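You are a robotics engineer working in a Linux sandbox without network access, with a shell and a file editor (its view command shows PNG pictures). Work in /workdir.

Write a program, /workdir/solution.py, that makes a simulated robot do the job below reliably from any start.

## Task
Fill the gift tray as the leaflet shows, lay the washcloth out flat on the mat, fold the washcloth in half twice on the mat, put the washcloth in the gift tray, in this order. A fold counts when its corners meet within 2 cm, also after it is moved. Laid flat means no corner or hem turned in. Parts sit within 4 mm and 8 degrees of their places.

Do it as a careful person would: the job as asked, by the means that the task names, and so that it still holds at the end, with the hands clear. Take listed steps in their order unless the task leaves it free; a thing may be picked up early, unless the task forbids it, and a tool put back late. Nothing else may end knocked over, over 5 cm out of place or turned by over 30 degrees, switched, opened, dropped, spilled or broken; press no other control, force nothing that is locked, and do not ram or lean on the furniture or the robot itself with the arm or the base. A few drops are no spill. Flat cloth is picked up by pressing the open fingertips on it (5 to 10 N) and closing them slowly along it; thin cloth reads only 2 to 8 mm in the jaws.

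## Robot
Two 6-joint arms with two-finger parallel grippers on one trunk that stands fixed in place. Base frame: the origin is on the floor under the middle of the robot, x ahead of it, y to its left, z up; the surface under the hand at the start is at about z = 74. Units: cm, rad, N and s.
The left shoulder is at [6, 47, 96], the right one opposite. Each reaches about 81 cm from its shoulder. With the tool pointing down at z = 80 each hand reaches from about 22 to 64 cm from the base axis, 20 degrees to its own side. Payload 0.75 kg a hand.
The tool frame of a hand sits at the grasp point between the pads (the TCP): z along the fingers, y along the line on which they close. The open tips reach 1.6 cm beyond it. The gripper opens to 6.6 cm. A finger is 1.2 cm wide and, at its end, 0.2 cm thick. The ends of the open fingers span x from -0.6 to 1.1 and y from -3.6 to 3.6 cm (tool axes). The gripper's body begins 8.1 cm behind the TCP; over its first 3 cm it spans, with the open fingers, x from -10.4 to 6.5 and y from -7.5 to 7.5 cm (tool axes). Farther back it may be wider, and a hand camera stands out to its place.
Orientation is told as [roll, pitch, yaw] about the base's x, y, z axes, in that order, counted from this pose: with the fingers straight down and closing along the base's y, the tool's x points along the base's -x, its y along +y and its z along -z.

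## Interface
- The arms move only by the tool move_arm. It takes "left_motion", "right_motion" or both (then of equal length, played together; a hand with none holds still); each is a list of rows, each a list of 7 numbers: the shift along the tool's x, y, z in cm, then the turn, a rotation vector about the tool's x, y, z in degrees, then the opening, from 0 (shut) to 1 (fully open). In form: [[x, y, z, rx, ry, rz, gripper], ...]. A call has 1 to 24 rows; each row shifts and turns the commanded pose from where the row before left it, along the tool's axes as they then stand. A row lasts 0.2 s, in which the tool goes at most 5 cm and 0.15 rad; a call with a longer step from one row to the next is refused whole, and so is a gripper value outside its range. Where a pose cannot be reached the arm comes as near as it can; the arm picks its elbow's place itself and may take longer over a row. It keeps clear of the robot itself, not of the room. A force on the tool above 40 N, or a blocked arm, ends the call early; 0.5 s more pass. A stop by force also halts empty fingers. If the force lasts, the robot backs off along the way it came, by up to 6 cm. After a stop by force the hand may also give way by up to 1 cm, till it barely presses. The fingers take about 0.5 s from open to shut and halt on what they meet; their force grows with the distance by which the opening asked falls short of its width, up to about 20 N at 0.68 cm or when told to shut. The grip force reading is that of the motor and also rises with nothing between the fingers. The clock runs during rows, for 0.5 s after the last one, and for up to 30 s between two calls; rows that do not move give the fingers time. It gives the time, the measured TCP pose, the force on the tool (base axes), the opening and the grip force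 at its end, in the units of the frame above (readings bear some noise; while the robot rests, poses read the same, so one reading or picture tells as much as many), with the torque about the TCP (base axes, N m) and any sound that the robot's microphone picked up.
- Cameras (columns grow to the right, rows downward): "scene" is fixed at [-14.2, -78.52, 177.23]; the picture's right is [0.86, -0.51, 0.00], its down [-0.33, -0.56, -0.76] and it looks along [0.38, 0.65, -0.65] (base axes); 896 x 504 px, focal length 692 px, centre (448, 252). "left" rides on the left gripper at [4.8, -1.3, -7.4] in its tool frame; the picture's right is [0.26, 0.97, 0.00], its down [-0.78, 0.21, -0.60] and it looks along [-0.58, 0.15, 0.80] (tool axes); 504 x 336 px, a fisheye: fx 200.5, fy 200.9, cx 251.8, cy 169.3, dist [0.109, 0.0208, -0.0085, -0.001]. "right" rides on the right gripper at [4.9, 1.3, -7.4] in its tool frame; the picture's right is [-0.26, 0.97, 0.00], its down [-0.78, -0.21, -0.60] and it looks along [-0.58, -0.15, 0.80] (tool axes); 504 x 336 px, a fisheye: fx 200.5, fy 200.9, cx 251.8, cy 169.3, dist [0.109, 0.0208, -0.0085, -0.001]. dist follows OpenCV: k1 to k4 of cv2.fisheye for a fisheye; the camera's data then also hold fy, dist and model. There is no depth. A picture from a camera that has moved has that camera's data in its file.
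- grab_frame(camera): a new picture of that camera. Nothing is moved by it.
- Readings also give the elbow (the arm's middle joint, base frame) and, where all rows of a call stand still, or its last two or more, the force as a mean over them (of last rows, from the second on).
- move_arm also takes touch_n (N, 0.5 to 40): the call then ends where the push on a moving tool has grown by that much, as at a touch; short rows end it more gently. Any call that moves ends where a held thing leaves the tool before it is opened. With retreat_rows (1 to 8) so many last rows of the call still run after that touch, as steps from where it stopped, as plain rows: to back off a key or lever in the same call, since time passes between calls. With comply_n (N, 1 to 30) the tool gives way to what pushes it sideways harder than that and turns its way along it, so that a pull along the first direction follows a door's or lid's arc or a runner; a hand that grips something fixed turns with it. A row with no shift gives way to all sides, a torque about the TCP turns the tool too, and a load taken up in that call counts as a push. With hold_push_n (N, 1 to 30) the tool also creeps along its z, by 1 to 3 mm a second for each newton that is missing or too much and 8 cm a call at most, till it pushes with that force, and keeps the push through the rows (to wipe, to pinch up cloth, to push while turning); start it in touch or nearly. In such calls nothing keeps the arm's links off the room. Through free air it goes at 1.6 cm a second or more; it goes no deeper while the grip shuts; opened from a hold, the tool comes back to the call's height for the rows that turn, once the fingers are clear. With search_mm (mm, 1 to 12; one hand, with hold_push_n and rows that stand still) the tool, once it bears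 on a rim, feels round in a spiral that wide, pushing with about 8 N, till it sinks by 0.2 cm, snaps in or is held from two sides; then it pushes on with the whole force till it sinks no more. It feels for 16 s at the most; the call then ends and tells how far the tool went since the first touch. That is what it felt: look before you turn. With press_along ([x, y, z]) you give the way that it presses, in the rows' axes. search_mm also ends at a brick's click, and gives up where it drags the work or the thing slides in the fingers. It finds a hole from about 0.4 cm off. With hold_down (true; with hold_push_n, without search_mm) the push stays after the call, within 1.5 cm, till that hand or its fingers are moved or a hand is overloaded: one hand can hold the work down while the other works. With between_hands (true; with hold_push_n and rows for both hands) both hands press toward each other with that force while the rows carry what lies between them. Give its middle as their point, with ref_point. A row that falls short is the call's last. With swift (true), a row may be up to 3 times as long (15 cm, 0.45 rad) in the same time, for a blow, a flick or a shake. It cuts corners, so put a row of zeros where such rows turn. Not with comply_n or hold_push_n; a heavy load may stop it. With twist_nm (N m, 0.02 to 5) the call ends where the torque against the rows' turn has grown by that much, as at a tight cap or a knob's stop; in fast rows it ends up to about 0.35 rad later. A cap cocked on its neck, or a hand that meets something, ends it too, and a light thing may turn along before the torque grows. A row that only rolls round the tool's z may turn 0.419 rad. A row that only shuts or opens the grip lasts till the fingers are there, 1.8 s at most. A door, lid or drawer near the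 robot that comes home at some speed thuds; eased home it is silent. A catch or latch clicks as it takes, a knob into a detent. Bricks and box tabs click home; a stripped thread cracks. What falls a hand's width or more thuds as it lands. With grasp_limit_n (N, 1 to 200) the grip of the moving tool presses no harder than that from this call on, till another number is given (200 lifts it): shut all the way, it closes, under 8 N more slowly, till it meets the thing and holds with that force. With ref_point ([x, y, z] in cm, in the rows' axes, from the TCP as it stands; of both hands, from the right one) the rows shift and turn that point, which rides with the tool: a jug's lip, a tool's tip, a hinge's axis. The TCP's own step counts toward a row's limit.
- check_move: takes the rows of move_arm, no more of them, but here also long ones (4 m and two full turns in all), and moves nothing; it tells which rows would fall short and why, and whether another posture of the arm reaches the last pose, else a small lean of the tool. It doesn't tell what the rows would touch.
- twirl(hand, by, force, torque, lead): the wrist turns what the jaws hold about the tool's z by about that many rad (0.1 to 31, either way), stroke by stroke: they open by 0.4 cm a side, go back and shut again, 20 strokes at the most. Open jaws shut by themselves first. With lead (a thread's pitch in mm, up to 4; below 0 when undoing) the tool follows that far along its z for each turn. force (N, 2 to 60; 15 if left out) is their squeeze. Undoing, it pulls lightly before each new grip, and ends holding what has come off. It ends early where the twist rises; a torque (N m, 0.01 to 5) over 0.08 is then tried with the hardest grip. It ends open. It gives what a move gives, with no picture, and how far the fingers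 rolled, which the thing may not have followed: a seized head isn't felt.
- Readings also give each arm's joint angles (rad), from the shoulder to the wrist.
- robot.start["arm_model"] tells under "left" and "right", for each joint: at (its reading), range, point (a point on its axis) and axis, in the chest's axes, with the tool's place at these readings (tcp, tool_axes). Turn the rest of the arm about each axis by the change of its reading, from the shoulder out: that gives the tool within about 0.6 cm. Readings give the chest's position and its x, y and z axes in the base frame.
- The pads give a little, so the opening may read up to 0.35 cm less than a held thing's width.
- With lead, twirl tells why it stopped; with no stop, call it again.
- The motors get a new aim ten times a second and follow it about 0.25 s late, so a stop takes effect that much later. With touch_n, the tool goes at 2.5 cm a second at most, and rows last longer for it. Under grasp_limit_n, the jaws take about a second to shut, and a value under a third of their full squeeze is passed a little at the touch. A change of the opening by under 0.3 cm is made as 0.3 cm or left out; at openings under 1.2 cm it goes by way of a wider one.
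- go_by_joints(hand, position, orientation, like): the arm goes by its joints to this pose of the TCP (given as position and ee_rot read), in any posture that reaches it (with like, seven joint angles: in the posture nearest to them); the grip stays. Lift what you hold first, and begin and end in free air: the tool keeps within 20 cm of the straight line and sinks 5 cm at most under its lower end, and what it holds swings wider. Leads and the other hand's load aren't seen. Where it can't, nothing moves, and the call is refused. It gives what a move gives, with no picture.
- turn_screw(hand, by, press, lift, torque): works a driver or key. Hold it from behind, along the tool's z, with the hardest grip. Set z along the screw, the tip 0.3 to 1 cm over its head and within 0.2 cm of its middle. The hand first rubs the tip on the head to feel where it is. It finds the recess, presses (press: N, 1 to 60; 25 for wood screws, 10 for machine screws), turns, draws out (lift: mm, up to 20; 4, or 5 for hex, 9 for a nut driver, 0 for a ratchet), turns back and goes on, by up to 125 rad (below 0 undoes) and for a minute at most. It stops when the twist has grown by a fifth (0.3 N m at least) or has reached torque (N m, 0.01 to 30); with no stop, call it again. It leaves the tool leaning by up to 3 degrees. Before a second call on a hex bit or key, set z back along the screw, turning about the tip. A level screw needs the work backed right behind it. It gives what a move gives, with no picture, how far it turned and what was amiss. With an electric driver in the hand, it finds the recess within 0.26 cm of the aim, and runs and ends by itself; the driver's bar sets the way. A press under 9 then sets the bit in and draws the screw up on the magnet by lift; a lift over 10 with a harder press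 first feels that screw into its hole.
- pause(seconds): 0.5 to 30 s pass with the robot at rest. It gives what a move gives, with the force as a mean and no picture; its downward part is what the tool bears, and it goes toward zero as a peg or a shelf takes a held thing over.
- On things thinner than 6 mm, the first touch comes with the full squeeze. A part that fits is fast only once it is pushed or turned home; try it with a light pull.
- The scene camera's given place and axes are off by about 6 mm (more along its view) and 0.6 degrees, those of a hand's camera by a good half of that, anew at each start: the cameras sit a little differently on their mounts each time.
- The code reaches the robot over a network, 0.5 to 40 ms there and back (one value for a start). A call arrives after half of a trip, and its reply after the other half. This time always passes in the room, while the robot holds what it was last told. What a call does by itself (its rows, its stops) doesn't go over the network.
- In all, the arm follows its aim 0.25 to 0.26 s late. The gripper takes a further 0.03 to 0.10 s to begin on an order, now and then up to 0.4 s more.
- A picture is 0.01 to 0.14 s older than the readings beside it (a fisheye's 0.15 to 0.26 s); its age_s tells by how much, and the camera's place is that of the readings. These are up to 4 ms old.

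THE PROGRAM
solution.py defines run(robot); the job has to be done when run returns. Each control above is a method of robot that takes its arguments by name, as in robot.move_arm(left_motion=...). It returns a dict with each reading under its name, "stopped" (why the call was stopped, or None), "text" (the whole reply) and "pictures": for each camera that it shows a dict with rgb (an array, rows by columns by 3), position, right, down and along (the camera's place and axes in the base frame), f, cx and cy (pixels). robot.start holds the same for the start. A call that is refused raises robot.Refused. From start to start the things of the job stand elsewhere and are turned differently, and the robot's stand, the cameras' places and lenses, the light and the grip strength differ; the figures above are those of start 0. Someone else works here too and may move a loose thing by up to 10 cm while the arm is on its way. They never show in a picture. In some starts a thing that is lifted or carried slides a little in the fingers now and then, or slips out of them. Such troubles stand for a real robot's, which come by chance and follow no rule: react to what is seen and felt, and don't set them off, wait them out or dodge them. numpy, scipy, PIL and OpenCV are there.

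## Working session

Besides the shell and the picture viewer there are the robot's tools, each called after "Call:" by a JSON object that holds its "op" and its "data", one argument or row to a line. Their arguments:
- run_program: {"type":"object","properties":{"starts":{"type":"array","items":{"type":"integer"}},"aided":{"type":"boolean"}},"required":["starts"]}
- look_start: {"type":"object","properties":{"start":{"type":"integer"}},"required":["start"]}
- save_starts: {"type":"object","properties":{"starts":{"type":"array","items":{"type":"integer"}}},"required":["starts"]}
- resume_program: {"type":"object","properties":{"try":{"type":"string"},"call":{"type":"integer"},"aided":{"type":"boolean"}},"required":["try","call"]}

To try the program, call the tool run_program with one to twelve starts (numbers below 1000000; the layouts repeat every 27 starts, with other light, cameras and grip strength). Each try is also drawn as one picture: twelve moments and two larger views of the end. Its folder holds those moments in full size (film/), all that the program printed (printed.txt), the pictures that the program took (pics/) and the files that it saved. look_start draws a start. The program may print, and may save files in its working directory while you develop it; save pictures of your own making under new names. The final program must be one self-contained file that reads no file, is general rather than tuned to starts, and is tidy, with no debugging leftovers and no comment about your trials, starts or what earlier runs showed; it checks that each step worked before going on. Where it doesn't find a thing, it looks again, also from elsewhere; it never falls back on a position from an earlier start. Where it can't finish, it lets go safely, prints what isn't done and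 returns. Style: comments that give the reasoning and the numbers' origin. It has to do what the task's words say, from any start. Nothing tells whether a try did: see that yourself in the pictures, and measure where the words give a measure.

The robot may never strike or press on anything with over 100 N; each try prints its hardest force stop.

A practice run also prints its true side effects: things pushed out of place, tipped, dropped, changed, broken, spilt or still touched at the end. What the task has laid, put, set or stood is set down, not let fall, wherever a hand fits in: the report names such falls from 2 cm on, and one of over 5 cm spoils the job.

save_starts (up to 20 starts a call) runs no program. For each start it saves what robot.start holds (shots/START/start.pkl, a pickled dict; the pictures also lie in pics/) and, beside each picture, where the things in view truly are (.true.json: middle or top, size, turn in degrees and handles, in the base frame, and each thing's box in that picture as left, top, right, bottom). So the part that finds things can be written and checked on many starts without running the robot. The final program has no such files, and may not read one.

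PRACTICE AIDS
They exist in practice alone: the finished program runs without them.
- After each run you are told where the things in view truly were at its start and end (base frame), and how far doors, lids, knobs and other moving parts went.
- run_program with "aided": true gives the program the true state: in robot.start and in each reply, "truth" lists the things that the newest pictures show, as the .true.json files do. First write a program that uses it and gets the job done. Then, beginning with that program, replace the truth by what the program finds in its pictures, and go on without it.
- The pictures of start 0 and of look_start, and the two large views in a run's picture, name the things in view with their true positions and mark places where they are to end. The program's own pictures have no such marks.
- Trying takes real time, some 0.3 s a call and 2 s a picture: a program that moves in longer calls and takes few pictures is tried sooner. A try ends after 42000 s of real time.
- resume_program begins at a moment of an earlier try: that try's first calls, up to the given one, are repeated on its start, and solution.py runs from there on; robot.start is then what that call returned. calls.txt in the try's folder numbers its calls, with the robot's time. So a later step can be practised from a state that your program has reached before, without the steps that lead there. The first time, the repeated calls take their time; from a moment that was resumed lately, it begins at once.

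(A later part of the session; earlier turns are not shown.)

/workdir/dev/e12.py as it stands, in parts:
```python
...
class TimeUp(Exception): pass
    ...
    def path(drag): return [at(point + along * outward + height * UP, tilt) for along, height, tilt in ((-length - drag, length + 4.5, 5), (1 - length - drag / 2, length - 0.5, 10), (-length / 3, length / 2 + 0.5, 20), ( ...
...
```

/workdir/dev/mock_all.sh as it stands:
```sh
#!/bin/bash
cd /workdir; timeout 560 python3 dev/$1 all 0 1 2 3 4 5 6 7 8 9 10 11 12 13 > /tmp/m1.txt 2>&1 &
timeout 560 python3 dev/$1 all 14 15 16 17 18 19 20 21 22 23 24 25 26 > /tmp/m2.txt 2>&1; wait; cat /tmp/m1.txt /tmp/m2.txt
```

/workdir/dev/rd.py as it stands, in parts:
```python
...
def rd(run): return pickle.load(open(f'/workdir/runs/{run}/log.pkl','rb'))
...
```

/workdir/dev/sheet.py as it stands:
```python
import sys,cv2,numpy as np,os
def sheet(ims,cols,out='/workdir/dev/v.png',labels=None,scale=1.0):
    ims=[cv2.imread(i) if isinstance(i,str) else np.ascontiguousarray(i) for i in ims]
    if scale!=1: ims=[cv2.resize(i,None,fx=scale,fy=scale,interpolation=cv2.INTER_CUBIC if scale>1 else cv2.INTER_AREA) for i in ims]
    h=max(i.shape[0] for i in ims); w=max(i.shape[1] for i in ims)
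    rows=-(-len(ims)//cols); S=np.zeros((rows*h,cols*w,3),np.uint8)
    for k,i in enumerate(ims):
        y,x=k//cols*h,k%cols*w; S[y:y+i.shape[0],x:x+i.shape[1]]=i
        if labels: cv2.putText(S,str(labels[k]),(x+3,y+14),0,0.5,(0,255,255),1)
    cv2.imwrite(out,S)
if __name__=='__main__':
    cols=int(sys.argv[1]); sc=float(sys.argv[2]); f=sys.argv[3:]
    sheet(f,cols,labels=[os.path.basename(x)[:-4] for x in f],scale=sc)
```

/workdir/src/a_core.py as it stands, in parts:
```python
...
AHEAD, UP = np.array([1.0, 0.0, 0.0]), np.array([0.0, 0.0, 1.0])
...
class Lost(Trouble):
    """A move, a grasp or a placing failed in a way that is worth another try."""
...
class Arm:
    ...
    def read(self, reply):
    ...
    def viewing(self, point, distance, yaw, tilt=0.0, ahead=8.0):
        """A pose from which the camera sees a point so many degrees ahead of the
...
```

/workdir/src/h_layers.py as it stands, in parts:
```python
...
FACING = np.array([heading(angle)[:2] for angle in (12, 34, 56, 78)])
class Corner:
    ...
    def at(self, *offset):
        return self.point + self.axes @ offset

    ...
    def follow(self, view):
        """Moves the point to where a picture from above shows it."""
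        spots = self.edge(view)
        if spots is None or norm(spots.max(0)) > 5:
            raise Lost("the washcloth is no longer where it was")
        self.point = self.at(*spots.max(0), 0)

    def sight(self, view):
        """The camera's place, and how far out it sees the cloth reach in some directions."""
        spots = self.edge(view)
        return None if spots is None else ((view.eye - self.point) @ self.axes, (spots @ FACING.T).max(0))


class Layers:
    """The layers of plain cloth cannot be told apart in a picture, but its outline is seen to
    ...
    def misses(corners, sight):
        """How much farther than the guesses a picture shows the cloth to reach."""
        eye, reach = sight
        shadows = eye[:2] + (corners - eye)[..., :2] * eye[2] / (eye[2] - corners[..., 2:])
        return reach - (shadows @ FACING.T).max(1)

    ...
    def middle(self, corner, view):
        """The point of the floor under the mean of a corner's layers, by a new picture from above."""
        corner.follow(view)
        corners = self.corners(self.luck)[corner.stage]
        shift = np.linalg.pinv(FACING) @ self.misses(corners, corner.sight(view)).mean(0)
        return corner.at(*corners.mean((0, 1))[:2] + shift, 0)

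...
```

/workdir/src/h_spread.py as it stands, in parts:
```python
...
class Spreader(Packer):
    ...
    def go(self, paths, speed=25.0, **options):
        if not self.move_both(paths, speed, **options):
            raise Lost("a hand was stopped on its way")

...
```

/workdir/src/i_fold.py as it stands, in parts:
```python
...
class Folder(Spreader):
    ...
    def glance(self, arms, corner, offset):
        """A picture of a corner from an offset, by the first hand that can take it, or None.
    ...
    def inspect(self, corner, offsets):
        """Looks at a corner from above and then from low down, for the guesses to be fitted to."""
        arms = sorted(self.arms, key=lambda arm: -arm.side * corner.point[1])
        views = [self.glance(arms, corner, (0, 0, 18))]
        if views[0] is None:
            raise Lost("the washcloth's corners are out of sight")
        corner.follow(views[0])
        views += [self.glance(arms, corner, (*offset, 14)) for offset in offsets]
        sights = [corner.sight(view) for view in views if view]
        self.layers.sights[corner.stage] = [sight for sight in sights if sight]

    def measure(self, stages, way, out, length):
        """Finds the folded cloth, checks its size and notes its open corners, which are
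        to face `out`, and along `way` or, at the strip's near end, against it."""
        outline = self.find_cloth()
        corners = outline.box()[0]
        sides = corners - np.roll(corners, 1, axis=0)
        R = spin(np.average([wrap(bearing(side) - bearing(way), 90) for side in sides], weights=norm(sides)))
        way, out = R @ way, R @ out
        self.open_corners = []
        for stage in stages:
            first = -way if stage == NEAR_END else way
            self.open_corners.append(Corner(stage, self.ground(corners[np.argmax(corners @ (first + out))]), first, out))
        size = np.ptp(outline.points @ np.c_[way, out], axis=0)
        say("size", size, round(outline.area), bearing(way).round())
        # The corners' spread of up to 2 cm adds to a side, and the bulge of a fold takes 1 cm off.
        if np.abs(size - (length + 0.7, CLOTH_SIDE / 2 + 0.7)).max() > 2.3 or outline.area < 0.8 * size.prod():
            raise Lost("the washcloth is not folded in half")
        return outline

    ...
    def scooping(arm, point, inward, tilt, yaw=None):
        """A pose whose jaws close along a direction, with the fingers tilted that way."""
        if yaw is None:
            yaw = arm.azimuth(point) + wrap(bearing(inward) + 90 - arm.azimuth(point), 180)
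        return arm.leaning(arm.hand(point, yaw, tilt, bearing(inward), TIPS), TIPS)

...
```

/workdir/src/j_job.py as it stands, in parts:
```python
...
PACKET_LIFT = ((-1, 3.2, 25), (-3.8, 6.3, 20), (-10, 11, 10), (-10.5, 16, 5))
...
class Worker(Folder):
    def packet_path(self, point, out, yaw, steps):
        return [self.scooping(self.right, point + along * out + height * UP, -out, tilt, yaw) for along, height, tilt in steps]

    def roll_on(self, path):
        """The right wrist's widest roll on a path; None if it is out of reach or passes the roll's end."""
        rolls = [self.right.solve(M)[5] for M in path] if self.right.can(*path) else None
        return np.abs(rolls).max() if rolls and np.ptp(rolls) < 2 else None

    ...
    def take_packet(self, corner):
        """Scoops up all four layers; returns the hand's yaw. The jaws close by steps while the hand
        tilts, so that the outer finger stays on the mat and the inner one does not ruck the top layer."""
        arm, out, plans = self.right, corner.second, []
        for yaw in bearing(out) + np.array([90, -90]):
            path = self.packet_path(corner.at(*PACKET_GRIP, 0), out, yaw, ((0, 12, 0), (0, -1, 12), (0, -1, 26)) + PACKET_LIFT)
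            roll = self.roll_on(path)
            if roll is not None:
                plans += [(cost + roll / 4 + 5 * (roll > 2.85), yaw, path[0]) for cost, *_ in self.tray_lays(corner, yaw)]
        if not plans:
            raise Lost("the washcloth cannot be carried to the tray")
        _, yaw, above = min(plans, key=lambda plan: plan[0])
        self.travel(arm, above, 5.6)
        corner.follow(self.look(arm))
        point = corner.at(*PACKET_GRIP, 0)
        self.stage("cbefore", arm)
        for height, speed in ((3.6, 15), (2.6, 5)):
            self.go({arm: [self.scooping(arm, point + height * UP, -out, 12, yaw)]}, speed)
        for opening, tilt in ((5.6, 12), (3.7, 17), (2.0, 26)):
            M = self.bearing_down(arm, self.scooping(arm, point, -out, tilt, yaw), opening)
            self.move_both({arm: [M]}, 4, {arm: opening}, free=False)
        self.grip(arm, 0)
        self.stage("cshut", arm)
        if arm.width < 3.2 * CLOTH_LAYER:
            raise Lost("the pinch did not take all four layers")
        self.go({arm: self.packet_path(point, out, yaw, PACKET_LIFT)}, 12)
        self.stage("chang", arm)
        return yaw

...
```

```bash
cd /workdir && python3 - <<'EOF'
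p='src/h_layers.py'; s=open(p).read()
s=s.replace('''        """Moves the point to where a picture from above shows it."""''','''        """Moves the point to where a picture from above shows it; returns that sight."""''')
s=s.replace('''        self.point = self.at(*spots.max(0), 0)
''','''        self.point = self.at(*spots.max(0), 0)
        return (view.eye - self.point) @ self.axes, ((spots - spots.max(0)) @ FACING.T).max(0)
''')
s=s.replace('''        corner.follow(view)
        corners = self.corners(self.luck)[corner.stage]
        shift = np.linalg.pinv(FACING) @ self.misses(corners, corner.sight(view)).mean(0)
''','''        corners = self.corners(self.luck)[corner.stage]
        shift = np.linalg.pinv(FACING) @ self.misses(corners, corner.follow(view)).mean(0)
''')
open(p,'w').write(s)
p='src/i_fold.py'; s=open(p).read()
old=s[s.index("        views = [self.glance(arms, corner, (0, 0, 18))]"):s.index("    def measure(")]
new='''        view = self.glance(arms, corner, (0, 0, 18))
        if view is None:
            raise Lost("the washcloth's corners are out of sight")
        sights = [corner.follow(view)]
        views = [self.glance(arms, corner, (*offset, 14)) for offset in offsets]
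        self.layers.sights[corner.stage] = sights + list(filter(None, map(corner.sight, filter(None, views))))

'''
s=s.replace(old,new); open(p,'w').write(s)
p='src/j_job.py'; s=open(p).read()
s=s.replace('''out, yaw, ((0, 12, 0), (0, -1, 12), (0, -1, 26)) + PACKET_LIFT)
            roll = self.roll_on(path)
''','''out, yaw, ((0, -1, 12), (0, -1, 26)) + PACKET_LIFT)
            above = arm.viewing(corner.at(-1, -1, 0), 21, yaw, 0, 5)
            roll = None if above is None else self.roll_on([above] + path)
''').replace("yaw, path[0]) for cost","yaw, above) for cost")
s=s.replace('''        for height, speed in ((3.6, 15), (2.6, 5)):
            self.go({arm: [self.scooping(arm, point + height * UP, -out, 12, yaw)]}, speed)
''','''        self.go({arm: self.packet_path(point, out, yaw, ((0, 7, 12), (0, 3.6, 12)))}, 15)
        self.go({arm: self.packet_path(point, out, yaw, ((0, 2.6, 12),))}, 5)
''')
open(p,'w').write(s)
EOF
dev/build.sh dev/e13.py; dev/mock_all.sh t_mock13.py | sed 's/slide//; s/once pressed:[^ ]* [^ ]* //; s/down.*cshut[^ ]* [^ ]*//' | cut -c1-200 | grep -v '5 t .*\[\]$'; timeout 400 python3 dev/t_mock13.py 1 | cut -c1-500
```

```text
5 mat 39,-1   claid:25[51, -33] I3[(8, 8)]4 t 162 cpu 5 []
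13 mat 44,4  claid:25[52, -40] I3[(4, 8)]4 t 178 cpu 6 []
1 mat 44,-6 once I1[(0, 14)]3 I0[(0, 14)]3 two slide once I1[(0, 14)]3 I0[(0, 14)]3 I1[(0, 14)]3 I0[(0, 14)]3 pressed:11[36, -20] down:8[36, 5] I2[(8, 8), (17, 9)]5 cshut:26[32, 5] claid:25[32, 5] I3[(8, 8), (17, 9)]5 one two t 449 cpu 19 []
```

Call:
{"op": "run_program", "data": {
  "starts": [271,280,283,296,282,277,274,291,293],
  "aided": true
}}

```text
start 271: the program ran to its end; ended at 789 s after 522 calls; force stops 0; side effects: none; picture: runs/024_start271/film.png
truly, at the start (base frame, cm): gift tray middle [40.0, -38.2, 75.2], turned -88.0 degrees; wooden insert middle [28.0, 31.2, 75.5], turned -89.0 degrees; lavender candle middle [32.7, -43.0, 77.0], turned -88.0 degrees; bath salts bottle middle [40.4, -33.7, 78.1], turned -88.0 degrees; lip balm middle [40.7, -42.7, 77.7], turned -88.0 degrees; honey soap middle [32.4, -34.5, 76.9], turned -80.0 degrees; gift card middle [38.0, 21.9, 78.3], turned -63.0 degrees; washcloth middle [50.0, 19.1, 76.3], its own corners [[49.2, 20.4, 74.3], [41.5, 13.3, 74.4], [58.6, 16.4, 74.6], [59.7, 24.1, 74.3]], 28% lying open; mat top [44.4, -6.0, 74.2], turned -90.0 degrees; gift tray top [36.7, -38.4, 74.5], turned -88.0 degrees; card rest middle [38.0, 21.9, 75.3], turned -63.0 degrees
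truly, at the end (base frame, cm): gift tray middle [42.1, -43.8, 75.2], turned -87.0 degrees; wooden insert middle [28.0, 31.2, 75.5], turned -89.0 degrees; lavender candle middle [34.8, -48.6, 77.0], turned -87.0 degrees; bath salts bottle middle [42.4, -39.3, 78.1], turned -87.0 degrees; lip balm middle [42.8, -48.3, 77.7], turned -87.0 degrees; honey soap middle [34.5, -40.1, 76.9], turned -79.0 degrees; gift card middle [38.0, 21.9, 78.3], turned -63.0 degrees; washcloth middle [38.3, -5.7, 74.8], its own corners [[31.5, 9.0, 74.5], [32.3, -20.5, 74.5], [31.3, -20.2, 74.5], [32.1, 9.2, 75.0]], 50% lying open; mat top [44.4, -6.0, 74.2], turned -90.0 degrees; gift tray top [38.8, -43.9, 74.5], turned -87.0 degrees; card rest middle [38.0, 21.9, 75.3], turned -63.0 degrees; leaflet middle [79.8, -5.9, 87.3], turned -77.0 degrees
sim 788.6 real 5300 cpu 40

start 280: the program ran to its end; ended at 724 s after 470 calls; force stops 0; side effects: none; picture: runs/024_start280/film.png
truly, at the start (base frame, cm): gift tray middle [44.6, -36.6, 75.3], turned -21.0 degrees; wooden insert middle [25.6, 29.6, 75.5], turned -87.0 degrees; lavender candle middle [46.1, -45.2, 77.1], turned -21.0 degrees; bath salts bottle middle [40.5, -34.5, 78.2], turned -21.0 degrees; lip balm middle [49.0, -37.7, 77.8], turned -21.0 degrees; honey soap middle [38.2, -42.2, 77.0], turned -13.0 degrees; gift card middle [36.0, 33.9, 78.3], turned -78.0 degrees; washcloth middle [48.6, 19.3, 76.2], its own corners [[46.5, 21.1, 74.3], [41.6, 10.4, 74.7], [56.9, 16.6, 74.5], [57.7, 24.5, 74.3]], 30% lying open; mat top [39.4, -6.0, 74.2], turned -90.0 degrees; gift tray top [43.4, -39.6, 74.6], turned -21.0 degrees; card rest middle [36.0, 33.9, 75.3], turned -78.0 degrees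; leaflet middle [75.7, -12.5, 87.3], turned -100.0 degrees
truly, at the end (base frame, cm): gift tray middle [44.6, -47.5, 75.2], turned -21.0 degrees; wooden insert middle [25.6, 29.6, 75.5], turned -87.0 degrees; lavender candle middle [46.1, -56.1, 77.0], turned -21.0 degrees; bath salts bottle middle [40.6, -45.4, 78.1], turned -21.0 degrees; lip balm middle [49.0, -48.6, 77.7], turned -21.0 degrees; honey soap middle [38.2, -53.1, 76.9], turned -13.0 degrees; gift card middle [36.0, 33.9, 78.3], turned -78.0 degrees; washcloth middle [46.7, -7.1, 74.6], its own corners [[35.9, -24.7, 74.5], [30.0, 4.3, 74.5], [58.7, 9.8, 74.5], [50.2, -14.8, 74.5]], 90% lying open; mat top [39.4, -6.0, 74.2], turned -90.0 degrees; gift tray top [43.4, -50.6, 74.5], turned -21.0 degrees; leaflet middle [75.7, -12.5, 87.3], turned -100.0 degrees; card rest middle [36.0, 33.9, 75.3], turned -78.0 degrees; ribbon reel middle [83.9, 37.0, 76.0], turned 180.0 degrees
sim 723.8 real 4332 cpu 40

start 283: the program ran to its end; ended at 723 s after 466 calls; force stops 0; side effects: none; picture: runs/024_start283/film.png
truly, at the start (base frame, cm): gift tray middle [52.0, -37.7, 75.2], turned -20.0 degrees; wooden insert middle [29.9, 41.4, 75.5], turned -86.0 degrees; lavender candle middle [53.7, -46.2, 77.0], turned -20.0 degrees; bath salts bottle middle [48.0, -35.7, 78.1], turned -20.0 degrees; lip balm middle [56.4, -38.7, 77.7], turned -20.0 degrees; honey soap middle [45.7, -43.4, 76.9], turned -12.0 degrees; gift card middle [46.0, 45.6, 78.3], turned -118.0 degrees; washcloth middle [50.8, 29.9, 76.1], its own corners [[48.9, 31.4, 74.3], [45.4, 20.2, 75.5], [60.4, 26.0, 74.3], [57.8, 38.4, 74.3]], 31% lying open; mat top [44.4, 4.0, 74.2], turned -90.0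 degrees; gift tray top [50.9, -40.8, 74.5], turned -20.0 degrees
truly, at the end (base frame, cm): gift tray middle [47.3, -37.8, 75.2], turned -20.0 degrees; wooden insert middle [29.9, 41.4, 75.5], turned -86.0 degrees; lavender candle middle [49.0, -46.4, 77.0], turned -19.0 degrees; bath salts bottle middle [43.2, -35.9, 78.1], turned -20.0 degrees; lip balm middle [51.6, -38.9, 77.7], turned -20.0 degrees; honey soap middle [40.9, -43.5, 76.9], turned -12.0 degrees; gift card middle [46.0, 45.6, 78.3], turned -118.0 degrees; washcloth middle [45.4, 1.7, 74.7], its own corners [[49.6, 9.8, 74.5], [36.3, 20.1, 74.5], [28.4, -8.3, 75.1], [55.7, -15.4, 74.3]], 85% lying open; mat top [44.4, 4.0, 74.2], turned -90.0 degrees; leaflet middle [76.7, 13.0, 87.3], turned -92.0 degrees; card rest middle [46.0, 45.6, 75.3], turned -118.0 degrees
sim 722.6 real 4568 cpu 38

start 296: the program ran to its end; ended at 761 s after 476 calls; force stops 0; side effects: none; picture: runs/024_start296/film.png
truly, at the start (base frame, cm): gift tray middle [44.0, -46.5, 75.2], turned 120.0 degrees; wooden insert middle [26.9, 27.2, 75.5], turned -89.0 degrees; lavender candle middle [48.1, -38.8, 77.0], turned 120.0 degrees; bath salts bottle middle [45.8, -50.6, 78.1], turned 120.0 degrees; lip balm middle [41.2, -42.9, 77.7], turned 120.0 degrees; honey soap middle [52.4, -46.2, 76.9], turned 128.0 degrees; gift card middle [45.1, 34.6, 78.3], turned -105.0 degrees; washcloth middle [52.1, 27.3, 76.1], its own corners [[49.6, 28.8, 74.3], [47.1, 16.4, 75.5], [61.2, 22.1, 74.3], [59.4, 34.9, 74.3]], 32% lying open; mat top [44.4, -6.0, 74.2], turned -90.0 degrees; gift tray top [46.8, -44.8, 74.5], turned 120.0 degrees; card rest middle [45.1, 34.6, 75.3], turned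 -105.0 degrees
truly, at the end (base frame, cm): gift tray middle [47.0, -52.3, 75.2], turned 121.0 degrees; wooden insert middle [26.9, 27.2, 75.5], turned -89.0 degrees; lavender candle middle [51.1, -44.6, 77.0], turned 121.0 degrees; bath salts bottle middle [48.9, -56.5, 78.1], turned 121.0 degrees; lip balm middle [44.3, -48.8, 77.7], turned 121.0 degrees; honey soap middle [55.5, -52.0, 76.9], turned 129.0 degrees; washcloth middle [36.4, -6.6, 74.8], its own corners [[28.3, -20.2, 74.9], [30.5, 8.7, 74.9], [29.2, 7.8, 74.8], [29.2, -21.5, 74.5]], 52% lying open; gift tray top [49.8, -50.6, 74.5], turned 121.0 degrees; card rest middle [45.1, 34.6, 75.3], turned -105.0 degrees
sim 761.0 real 4730 cpu 38

start 282: the program ran to its end; ended at 903 s after 643 calls; force stops 0; side effects: none; picture: runs/024_start282/film.png
truly, at the start (base frame, cm): gift tray middle [55.2, -41.1, 75.3], turned -123.0 degrees; wooden insert middle [33.6, 21.5, 75.5], turned -79.0 degrees; lavender candle middle [46.5, -40.8, 77.1], turned -123.0 degrees; bath salts bottle middle [58.1, -37.6, 78.2], turned -123.0 degrees; lip balm middle [53.2, -45.1, 77.8], turned -123.0 degrees; honey soap middle [51.1, -33.6, 77.1], turned -115.0 degrees; gift card middle [48.5, 23.5, 78.3], turned -118.0 degrees; washcloth middle [57.8, 19.9, 76.1], its own corners [[55.2, 22.7, 74.3], [49.9, 10.4, 75.4], [66.5, 14.9, 74.3], [67.0, 24.9, 74.3]], 33% lying open; mat top [49.4, -11.0, 74.2], turned -90.0 degrees; gift tray top [52.5, -39.3, 74.6], turned -123.0 degrees; card rest middle [48.5, 23.5, 75.3], turned -118.0 degrees
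truly, at the end (base frame, cm): gift tray middle [44.6, -51.3, 75.2], turned -125.0 degrees; wooden insert middle [53.0, -57.3, 76.0], turned -125.0 degrees; lavender candle middle [57.2, -51.4, 78.4], turned -130.0 degrees; bath salts bottle middle [50.4, -61.1, 79.5], turned -128.0 degrees; lip balm middle [48.3, -64.2, 79.1], turned -123.0 degrees; honey soap middle [52.7, -55.8, 78.3], turned -123.0 degrees; gift card middle [54.8, -57.3, 79.4], turned -125.0 degrees; washcloth middle [46.5, -8.3, 74.5], its own corners [[61.5, 6.3, 74.5], [60.7, -22.1, 75.9], [31.7, -23.0, 74.5], [32.2, 6.5, 74.5]], 100% lying open; mat top [49.4, -11.0, 74.2], turned -90.0 degrees; gift tray top [41.9, -49.4, 74.5], turned -125.0 degrees; card rest middle [48.7, 23.1, 75.3], turned -118.0 degrees; leaflet middle [85.4, -7.6, 87.3], turned -91.0 degrees; ribbon reel middle [93.9, 32.0, 76.0], turned 180.0 degrees
sim 903.4 real 4632 cpu 48

start 277: the program ran to its end; ended at 520 s after 410 calls; force stops 0; side effects: none; picture: runs/024_start277/film.png
truly, at the start (base frame, cm): gift tray middle [44.0, -43.5, 75.4], turned -1.0 degrees; wooden insert middle [24.0, 8.3, 75.5], turned -84.0 degrees; lavender candle middle [48.4, -51.1, 77.1], turned -1.0 degrees; bath salts bottle middle [39.6, -43.0, 78.3], turned -1.0 degrees; lip balm middle [48.6, -43.1, 77.9], turned -1.0 degrees; honey soap middle [39.9, -50.9, 77.0], turned 7.0 degrees; gift card middle [35.6, 15.7, 78.3], turned -111.0 degrees; washcloth middle [48.3, 18.1, 76.1], its own corners [[45.8, 19.3, 74.3], [45.1, 6.4, 75.4], [58.5, 16.5, 74.3], [54.4, 26.9, 74.3]], 32% lying open; mat top [39.4, -21.0, 74.2], turned -90.0 degrees; gift tray top [44.0, -46.8, 74.6], turned -1.0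 degrees; card rest middle [35.6, 15.7, 75.3], turned -111.0 degrees; leaflet middle [71.9, -18.5, 87.3], turned -92.0 degrees
truly, at the end (base frame, cm): gift tray middle [43.6, -57.8, 75.2], turned -1.0 degrees; wooden insert middle [43.8, -47.7, 76.0], turned -1.0 degrees; lavender candle middle [48.0, -65.4, 77.0], turned -1.0 degrees; bath salts bottle middle [39.1, -58.0, 78.1], turned 0.0 degrees; lip balm middle [48.1, -57.4, 77.7], turned -1.0 degrees; honey soap middle [39.5, -65.3, 76.9], turned 7.0 degrees; gift card middle [41.4, -53.6, 76.7], turned -4.0 degrees; washcloth middle [48.3, 18.1, 76.1], its own corners [[45.8, 19.3, 74.3], [45.1, 6.4, 75.4], [58.5, 16.5, 74.3], [54.4, 26.9, 74.3]], 32% lying open; mat top [39.4, -21.0, 74.2], turned -90.0 degrees; gift tray top [43.6, -61.1, 74.5], turned -1.0 degrees; leaflet middle [73.3, -14.8, 87.3], turned -89.0 degrees; card rest middle [34.0, -0.4, 75.4], turned -82.0 degrees
EXC Trouble('the card could not be handled')
sim 519.5 real 1600 cpu 69

start 274: the program ran to its end; ended at 232 s after 175 calls; force stops 0; side effects: none; picture: runs/024_start274/film.png
truly, at the start (base frame, cm): gift tray middle [55.7, -30.6, 75.2], turned -150.0 degrees; wooden insert middle [32.7, 44.0, 75.5], turned -84.0 degrees; lavender candle middle [48.0, -26.4, 77.0], turned -150.0 degrees; bath salts bottle middle [59.8, -28.8, 78.1], turned -150.0 degrees; lip balm middle [52.0, -33.3, 77.7], turned -150.0 degrees; honey soap middle [55.4, -22.1, 76.9], turned -142.0 degrees; gift card middle [44.1, 38.4, 78.3], turned -57.0 degrees; washcloth middle [56.5, 37.8, 76.0], its own corners [[54.3, 39.6, 74.3], [48.2, 29.5, 76.9], [63.8, 32.6, 74.3], [67.7, 41.5, 74.3]], 30% lying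 open; mat top [49.4, 9.0, 74.2], turned -90.0 degrees; gift tray top [54.0, -27.8, 74.5], turned -150.0 degrees; card rest middle [44.1, 38.4, 75.3], turned -57.0 degrees
truly, at the end (base frame, cm): gift tray middle [45.9, -30.7, 75.2], turned -151.0 degrees; wooden insert middle [39.1, -33.4, 77.5], turned -134.0 degrees; lavender candle middle [38.1, -26.0, 77.0], turned -152.0 degrees; bath salts bottle middle [50.2, -28.9, 78.1], turned -151.0 degrees; lip balm middle [47.2, -33.6, 75.3], turned -91.0 degrees; honey soap middle [46.2, -22.0, 76.9], turned -142.0 degrees; gift card middle [44.1, 38.4, 78.3], turned -57.0 degrees; washcloth middle [56.5, 37.8, 76.0], its own corners [[54.3, 39.6, 74.3], [48.2, 29.5, 76.9], [63.8, 32.6, 74.3], [67.7, 41.5, 74.3]], 30% lying open; mat top [49.4, 9.0, 74.2], turned -90.0 degrees; gift tray top [44.3, -27.8, 74.5], turned -151.0 degrees; card rest middle [44.1, 38.4, 75.3], turned -57.0 degrees
EXC Trouble('the insert could not be handled')
sim 231.5 real 653 cpu 29

start 291: the program ran to its end; ended at 823 s after 603 calls; force stops 0; side effects: none; picture: runs/024_start291/film.png
truly, at the start (base frame, cm): gift tray middle [45.2, -51.8, 75.2], turned 7.0 degrees; wooden insert middle [32.2, 14.4, 75.7], turned 88.0 degrees; lavender candle middle [50.6, -58.6, 77.0], turned 7.0 degrees; bath salts bottle middle [40.6, -51.8, 78.1], turned 7.0 degrees; lip balm middle [49.6, -50.7, 77.7], turned 7.0 degrees; honey soap middle [42.1, -59.7, 76.9], turned 15.0 degrees; gift card middle [33.7, 34.5, 78.3], turned -61.0 degrees; washcloth middle [56.1, 23.1, 76.1], its own corners [[53.7, 24.7, 74.3], [51.7, 11.9, 75.0], [66.3, 20.7, 74.3], [62.6, 31.7, 74.4]], 32% lying open; mat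 top [44.4, -6.0, 74.2], turned -90.0 degrees; gift tray top [45.6, -55.0, 74.5], turned 7.0 degrees; card rest middle [33.7, 34.5, 75.3], turned -61.0 degrees
truly, at the end (base frame, cm): gift tray middle [44.5, -51.5, 75.2], turned 7.0 degrees; wooden insert middle [43.2, -41.3, 76.0], turned 7.0 degrees; lavender candle middle [36.1, -42.2, 78.4], turned 5.0 degrees; bath salts bottle middle [47.8, -40.7, 79.5], turned 11.0 degrees; lip balm middle [51.5, -40.2, 79.1], turned 16.0 degrees; honey soap middle [42.2, -42.3, 78.3], turned 7.0 degrees; gift card middle [42.0, -39.9, 79.4], turned 7.0 degrees; washcloth middle [41.0, -3.1, 74.5], its own corners [[56.2, 11.1, 75.0], [26.9, 12.0, 74.5], [26.0, -17.7, 74.8], [55.3, -18.1, 74.9]], 100% lying open; mat top [44.4, -6.0, 74.2], turned -90.0 degrees; gift tray top [44.9, -54.8, 74.5], turned 7.0 degrees; card rest middle [33.8, 34.7, 75.3], turned -61.0 degrees
sim 822.7 real 4559 cpu 44

start 293: the program ran to its end; ended at 901 s after 643 calls; force stops 0; side effects: none; picture: runs/024_start293/film.png
truly, at the start (base frame, cm): gift tray middle [44.0, -23.1, 75.3], turned 121.0 degrees; wooden insert middle [38.2, 40.2, 75.5], turned 89.0 degrees; lavender candle middle [48.1, -15.4, 77.2], turned 121.0 degrees; bath salts bottle middle [45.9, -27.3, 78.2], turned 121.0 degrees; lip balm middle [41.2, -19.5, 77.8], turned 121.0 degrees; honey soap middle [52.5, -22.7, 77.0], turned 129.0 degrees; gift card middle [27.8, 49.8, 78.3], turned -55.0 degrees; washcloth middle [49.2, 41.4, 76.4], its own corners [[48.3, 42.3, 74.3], [42.7, 32.3, 74.4], [58.1, 38.3, 75.1], [57.5, 48.1, 74.3]], 28% lying open; mat top [39.4, 9.0, 74.2], turned -90.0 degrees; gift tray top [46.8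, -21.4, 74.6], turned 121.0 degrees; card rest middle [27.8, 49.8, 75.3], turned -55.0 degrees
truly, at the end (base frame, cm): gift tray middle [42.7, -28.9, 75.2], turned 123.0 degrees; wooden insert middle [34.2, -34.4, 76.0], turned 123.0 degrees; lavender candle middle [38.2, -40.4, 78.4], turned 126.0 degrees; bath salts bottle middle [31.7, -30.5, 79.5], turned 121.0 degrees; lip balm middle [29.6, -27.4, 79.1], turned 129.0 degrees; honey soap middle [35.6, -34.7, 78.3], turned 122.0 degrees; gift card middle [33.4, -36.1, 79.4], turned 123.0 degrees; washcloth middle [37.5, 8.4, 75.3], its own corners [[49.0, 18.1, 74.5], [48.8, 2.5, 75.4], [35.8, 0.3, 74.5], [20.9, 17.5, 75.3]], 54% lying open; mat top [39.4, 9.0, 74.2], turned -90.0 degrees; gift tray top [45.4, -27.0, 74.5], turned 123.0 degrees; card rest middle [28.1, 49.7, 75.3], turned -55.0 degrees
sim 901.0 real 4528 cpu 48
```

```bash
cd /workdir && cat > dev/t_e13.py <<'EOF'
exec(open('/workdir/dev/rd.py').read())
def gaps(C): return cdist(C[:,:2],C[:,:2]).max()
for run in sys.argv[1:]:
    log=rd(run); print('==',run); order=None; way=out=None
    for n,k,r in log:
        if n!='note': continue
        t=f"[{k['n']} t{k['time']:.0f}]"
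        if k['tag']=='say' and any(k['text'].startswith(w) for w in('LOST','UNFOLD','STOP','SHORT','size','wall','Trace','no nudge','one hand','pair')) and k['time']>60: print(t,k['text'][:110])
        if k['tag']!='state': continue
        C=k['C']
        if k['name']=='FLAT': print(t,'FLAT',k['open'])
        if k['name']=='inspect':
            order=k['order']; ax=k['axes']; loc=(C[order]-k['point'])@ax; st=k['stage']
            own=loc[[0,3]] if st==0 else loc[[1,2]] if st==1 else loc[[1,2,3,0]]
            if st: way,out=ax[:,0],ax[:,1]
            print(t,'insp',st,(own-own.max(0)*(1,1,0)).round(1).tolist(),'gap %.2f'%gaps(own),'res',np.array([Layers.misses(own[None],s)[0].mean() for s in k['sights']]))
        if k['name']=='judged':
            print(t,'   odds %.2f'%k['odds'],[k['guess'][s].round(1).tolist() for s in sorted(k['stages'])[-1:] if s>1] or [k['guess'][s].round(1).tolist() for s in(1,0)])
        if k['name'] in('lifted','cshut','chang'): print(t,k['name'],'w',k['w'],'lean',k['lean'])
        if k['name'] in('released','cdone'): print(t,k['name'],'gap %.2f'%gaps(C))
EOF
python3 dev/t_e13.py 024_start282 024_start291 024_start293 | grep -v '\] pair\|one hand' | awk '{ if ($1=="==" || substr($2,2)+0>380) print }'
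```

```text
== 024_start282
[328 t426] LOST the left hand missed the cloth
[347 t458] STOP stopped in row 4 (left hand): the held thing left the tool; the commanded pose is now the measured one
[347 t458] LOST a hand was stopped on its way
[426 t569] FLAT 1.0
[442 t602] size [30.54 16.26] 457 92.0
[453 t619] insp 1 [[-1.4, 0.0, 0.3], [0.0, -2.6, 0.7]] gap 2.92 res [-0.06 -0.05 -0.07]
[465 t639] insp 0 [[0.0, -1.2, 0.3], [-1.4, 0.0, 1.2]] gap 1.84 res [-0.16 -0.03  0.05]
[465 t639]    odds 0.04 [[[-1.3, 0.0, 0.3], [0.0, -2.6, 0.9]], [[0.0, -0.9, 0.3], [-1.4, 0.0, 1.4]]]
[479 t669] STOP stopped in row 8 (left hand): the held thing left the tool; the commanded pose is now the measured one
[479 t669] LOST a hand was stopped on its way
[481 t672] UNFOLD
[516 t720] LOST the left hand missed the cloth
== 024_start291
[349 t443] FLAT 1.0
[364 t467] size [29.93 15.63] 439 88.0
[375 t486] insp 1 [[-2.6, -0.4, 0.3], [0.0, 0.0, 1.1]] gap 2.62 res [-0.01 -0.04  0.52]
[387 t506] insp 0 [[0.0, -1.1, 0.6], [-1.0, 0.0, 0.8]] gap 1.49 res [-0.07 -0.17  0.02]
[387 t506]    odds 0.41 [[[-1.1, -0.0, 0.4], [-0.0, -0.8, 1.1]], [[-0.0, -1.4, 0.3], [-1.0, -0.0, 0.7]]]
[396 t518] lifted w 0.54 lean 11
[403 t530] released gap 2.51
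[407 t534] size [15.26 15.73] 226 89.0
[427 t561] insp 2 [[-2.5, -1.0, 0.2], [0.0, -0.8, 1.3], [-0.8, 0.0, 2.1], [-1.5, -0.9, 2.5]] gap 2.51 res [-0.06  0.2   0.31  0.68  1.02]
[427 t561]    odds 0.36 [[[-1.5, -0.0, 0.4], [-0.1, -1.0, 0.7], [-0.6, -0.3, 1.7], [-1.1, -0.7, 2.2]]]
[438 t577] STOP stopped in row 3 (right hand): the held thing left the tool; the commanded pose is now the measured one
[439 t578] cshut w 1.02 lean 25
[440 t582] chang w 0.96 lean 21
[444 t591] wall 12 12
[444 t591] wall 0 0
[444 t591] wall 1 1
[444 t591] wall 8 8
[447 t600] cdone gap 2.80
[455 t613] size [16.13 15.52] 209 -159.0
[455 t613] LOST the washcloth does not lie in its place
[455 t613] UNFOLD
[515 t707] LOST the left hand missed the cloth
[603 t823] FLAT 1.0
== 024_start293
[362 t472] LOST the left hand missed the cloth
[461 t626] FLAT 1.0
[476 t655] size [30.5  15.53] 447 -91.0
[487 t673] insp 1 [[-1.3, 0.0, 0.3], [0.0, -2.1, 1.3]] gap 2.52 res [-0.   -0.05]
[499 t694] insp 0 [[0.0, -0.6, 0.3], [-1.8, 0.0, 0.6]] gap 1.93 res [-0.   -0.06  0.1 ]
[499 t694]    odds 0.14 [[[-1.2, -0.0, 0.3], [-0.0, -1.8, 0.8]], [[-0.0, -0.6, 0.3], [-1.1, -0.0, 0.5]]]
[509 t716] STOP stopped in row 7 (left hand): the held thing left the tool; the commanded pose is now the measured one
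[509 t716] LOST a hand was stopped on its way
[511 t720] UNFOLD
[530 t746] STOP stopped in row 5 (right hand): the held thing left the tool; the commanded pose is now the measured one
[530 t746] LOST a hand was stopped on its way
[574 t802] LOST the right hand missed the cloth
```

```bash
cd /workdir && python3 dev/t_e13.py 024_start271 024_start280 024_start283 024_start296 | grep -v '\] pair\|one hand' | cut -c1-170
```

```text
== 024_start271
[114 t144] FLAT 1.0
[129 t168] size [30.61 15.84] 456 90.0
[140 t186] insp 1 [[-1.4, 0.0, 0.3], [0.0, -1.8, 0.5]] gap 2.28 res [0.02 0.04 0.08]
[152 t206] insp 0 [[0.0, -1.5, 0.3], [-0.9, 0.0, 0.6]] gap 1.75 res [-0.07 -0.01]
[152 t206]    odds 0.03 [[[-1.4, 0.0, 0.3], [0.0, -1.9, 0.4]], [[0.0, -1.7, 0.4], [-1.1, -0.0, 0.7]]]
[170 t243] STOP stopped in row 8 (left hand): the held thing left the tool; the commanded pose is now the measured one
[170 t243] LOST a hand was stopped on its way
[172 t246] UNFOLD
[259 t370] LOST the right hand missed the cloth
[321 t458] FLAT 0.99
[336 t486] size [30.29 15.76] 453 88.0
[347 t505] insp 1 [[-0.9, 0.0, 0.3], [0.0, -0.7, 0.8]] gap 1.14 res [0.01 0.25]
[359 t524] insp 0 [[0.0, -1.6, 0.3], [-0.7, 0.0, 1.0]] gap 1.75 res [-0.13  0.01 -0.01]
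[359 t524]    odds 0.41 [[[-0.8, -0.0, 0.7], [-0.0, -0.8, 1.0]], [[-0.0, -1.5, 0.4], [-0.8, -0.0, 1.1]]]
[365 t540] STOP stopped in row 8 (right hand): the held thing left the tool; the commanded pose is now the measured one
[365 t540] LOST a hand was stopped on its way
[367 t543] UNFOLD
[390 t576] STOP stopped in row 1 (right hand): the held thing left the tool; the commanded pose is now the measured one
[390 t576] LOST a hand was stopped on its way
[472 t697] FLAT 1.0
[487 t726] size [30.01 16.02] 453 91.0
[498 t744] insp 1 [[0.0, -0.2, 0.3], [-0.1, 0.0, 0.9]] gap 0.22 res [0.04 0.24 0.1 ]
[510 t763] insp 0 [[0.0, -1.2, 0.3], [-0.0, 0.0, 0.3]] gap 1.20 res [0.05 0.14 0.02]
[510 t763]    odds 0.34 [[[-0.1, -0.0, 0.4], [-0.3, -0.4, 1.4]], [[-0.2, -0.5, 0.4], [-0.2, -0.1, 0.5]]]
[520 t786] STOP stopped in row 9 (right hand): the held thing left the tool; the commanded pose is now the measured one
[520 t786] LOST a hand was stopped on its way
[522 t789] UNFOLD
== 024_start280
[112 t142] FLAT 1.0
[127 t167] size [30.4  15.81] 457 90.0
[138 t184] insp 1 [[-1.1, 0.0, 0.3], [0.0, -0.9, 1.9]] gap 1.42 res [-0.07 -0.05  0.08]
[150 t204] insp 0 [[0.0, -1.7, 0.3], [-1.0, 0.0, 0.5]] gap 1.97 res [-0.02 -0.08 -0.  ]
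[150 t204]    odds 0.17 [[[-1.2, -0.0, 0.3], [-0.0, -0.9, 1.8]], [[-0.0, -1.9, 0.3], [-1.1, -0.0, 0.5]]]
[160 t226] STOP stopped in row 9 (right hand): the held thing left the tool; the commanded pose is now the measured one
[160 t226] LOST a hand was stopped on its way
[162 t229] UNFOLD
[215 t306] FLAT 0.99
[231 t341] size [30.86 15.92] 457 92.0
[242 t358] insp 1 [[-1.5, 0.0, 0.3], [0.0, -2.1, 0.8]] gap 2.58 res [ 0.   -0.01  0.02]
[254 t379] insp 0 [[0.0, -0.8, 0.6], [-1.5, 0.0, 1.2]] gap 1.70 res [-0.05 -0.06  0.09]
[254 t379]    odds 0.01 [[[-1.5, 0.0, 0.3], [-0.0, -2.2, 0.6]], [[-0.0, -0.9, 0.3], [-1.5, -0.0, 1.2]]]
[296 t449] size [30.68 15.49] 449 96.0
[308 t471] insp 1 [[-1.3, 0.0, 0.3], [0.0, -0.8, 0.7]] gap 1.57 res [-0.02  0.    0.03]
[319 t491] insp 0 [[0.0, -0.8, 0.5], [-1.7, 0.0, 1.1]] gap 1.89 res [-0.04 -0.04  0.09]
[319 t491]    odds 0.44 [[[-1.3, 0.0, 0.3], [0.0, -1.1, 0.7]], [[0.0, -0.8, 0.3], [-1.4, -0.0, 1.1]]]
[328 t503] lifted w 0.61 lean 10
[335 t515] released gap 1.57
[339 t519] size [15.49 15.86] 229 95.0
[359 t550] insp 2 [[-1.3, 0.0, 0.3], [0.0, -0.8, 0.7], [-0.8, -0.1, 1.4], [-1.5, -0.7, 2.3]] gap 1.57 res [-0.02  0.16  0.09  0.05  0.08]
[359 t550]    odds 0.57 [[[-1.3, -0.0, 0.3], [-0.0, -1.1, 0.6], [-0.8, -0.5, 1.0], [-1.3, -0.7, 2.2]]]
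[370 t565] STOP stopped in row 2 (right hand): the held thing left the tool; the commanded pose is now the measured one
[371 t566] cshut w 1.07 lean 27
[372 t569] chang w 0.99 lean 16
[375 t577] cdone gap 1.81
[379 t580] size [15.21 15.63] 220 104.0
[399 t612] insp 3 [[-1.2, 0.0, 0.3], [0.0, -0.8, 0.5], [-0.9, -0.3, 1.4], [-1.8, -0.6, 2.3]] gap 1.81 res [ 0.03  0.35  0.22 -0.02 -0.23]
[399 t612]    odds 0.53 [[[-1.5, -0.1, 0.6], [-0.1, -0.9, 0.6], [-1.1, -0.4, 1.1], [-1.5, -0.4, 2.2]]]
[427 t662] size [15.53 15.84] 229 102.0
[427 t662] UNFOLD
== 024_start283
[139 t191] FLAT 0.99
[155 t219] size [30.21 15.88] 445 -93.0
[166 t237] insp 1 [[-1.2, 0.0, 0.7], [0.0, -1.9, 1.4]] gap 2.30 res [-0.08 -0.09]
[178 t256] insp 0 [[0.0, -1.2, 0.3], [-1.5, 0.0, 0.7]] gap 1.98 res [-0.17 -0.21  0.01]
[178 t256]    odds 0.04 [[[-1.4, -0.0, 0.7], [-0.0, -2.0, 1.1]], [[-0.0, -1.2, 0.3], [-1.5, -0.0, 0.7]]]
[212 t319] UNFOLD
[268 t399] FLAT 1.0
[283 t426] size [30.26 15.7 ] 446 -92.0
[294 t443] insp 1 [[-1.5, 0.0, 0.6], [0.0, -2.0, 1.5]] gap 2.50 res [-0.05 -0.09  0.02]
[306 t463] insp 0 [[0.0, -1.1, 0.3], [-1.5, 0.0, 1.4]] gap 1.86 res [-0.12 -0.34  0.01]
[306 t463]    odds 0.07 [[[-1.4, 0.0, 0.5], [0.0, -2.0, 1.4]], [[0.0, -0.9, 0.3], [-1.5, 0.0, 1.4]]]
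[344 t534] size [30.51 15.38] 437 -105.0
[355 t553] insp 1 [[-1.3, 0.0, 0.6], [0.0, -1.7, 1.5]] gap 2.14 res [-0.01 -0.09  0.07]
[366 t573] insp 0 [[0.0, -2.0, 0.4], [-1.8, 0.0, 1.1]] gap 2.68 res [-0.14 -0.29  0.06]
[366 t573]    odds 0.04 [[[-1.4, -0.0, 0.5], [-0.0, -1.6, 1.2]], [[-0.0, -1.7, 0.3], [-1.5, -0.0, 1.0]]]
[375 t584] lifted w 0.57 lean 11
[382 t596] released gap 2.24
[386 t600] size [15.39 15.34] 220 -108.0
[406 t634] insp 2 [[-1.4, 0.0, 0.5], [0.0, -1.5, 1.5], [-1.2, -0.3, 1.3], [-1.7, -2.2, 2.8]] gap 2.24 res [-0.08 -0.08 -0.29  0.16  0.16]
[406 t634]    odds 0.01 [[[-1.5, -0.0, 0.3], [-0.0, -1.7, 0.9], [-0.9, -0.6, 1.2], [-0.9, -1.8, 2.3]]]
[415 t645] SHORT ["right hand out of reach, approached as far as the arm can: row 1 (row 1: the arm would meet the robot'
[416 t647] cshut w 1.15 lean 17
[417 t647] SHORT ["right hand out of reach, approached as far as the arm can: row 1 (row 1: the arm would meet the robot'
[417 t647] LOST a hand was stopped on its way
[419 t651] UNFOLD
== 024_start296
[222 t322] FLAT 1.0
[237 t354] size [30.22 15.71] 446 90.0
[248 t371] insp 1 [[-0.9, 0.0, 0.4], [0.0, -2.0, 0.3]] gap 2.19 res [0.   0.04 0.18]
[260 t391] insp 0 [[0.0, -1.5, 0.3], [-1.4, 0.0, 0.8]] gap 2.05 res [-0.09  0.06 -0.02]
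[260 t391]    odds 0.04 [[[-1.3, -0.0, 0.3], [-0.0, -2.0, 0.4]], [[-0.0, -1.5, 0.3], [-1.4, -0.0, 0.9]]]
[294 t452] UNFOLD
[326 t496] FLAT 0.99
[342 t526] size [30.78 15.61] 451 90.0
[353 t544] insp 1 [[-1.4, 0.0, 0.3], [0.0, -1.7, 0.8]] gap 2.20 res [-0.01  0.13  0.11]
[365 t564] insp 0 [[0.0, -0.9, 0.3], [-1.5, 0.0, 0.5]] gap 1.75 res [-0.12  0.04 -0.13]
[365 t564]    odds 0.03 [[[-1.5, -0.0, 0.3], [-0.0, -2.0, 0.7]], [[-0.0, -1.0, 0.3], [-1.7, -0.0, 0.7]]]
[375 t587] STOP stopped in row 7 (right hand): the held thing left the tool; the commanded pose is now the measured one
[375 t587] LOST a hand was stopped on its way
[377 t590] UNFOLD
[409 t644] FLAT 0.99
[425 t669] size [30.39 15.51] 445 88.0
[436 t688] insp 1 [[-1.0, 0.0, 0.7], [0.0, -1.3, 0.6]] gap 1.64 res [ 0.02 -0.06]
[448 t708] insp 0 [[0.0, -0.9, 0.3], [-1.1, 0.0, 0.8]] gap 1.42 res [-0.1  -0.03 -0.03]
[448 t708]    odds 0.34 [[[-1.2, 0.0, 0.6], [-0.0, -1.5, 0.5]], [[-0.0, -1.0, 0.3], [-1.3, -0.0, 0.9]]]
[474 t758] STOP stopped in row 8 (left hand): the held thing left the tool; the commanded pose is now the measured one
[474 t758] LOST a hand was stopped on its way
[476 t761] UNFOLD
```

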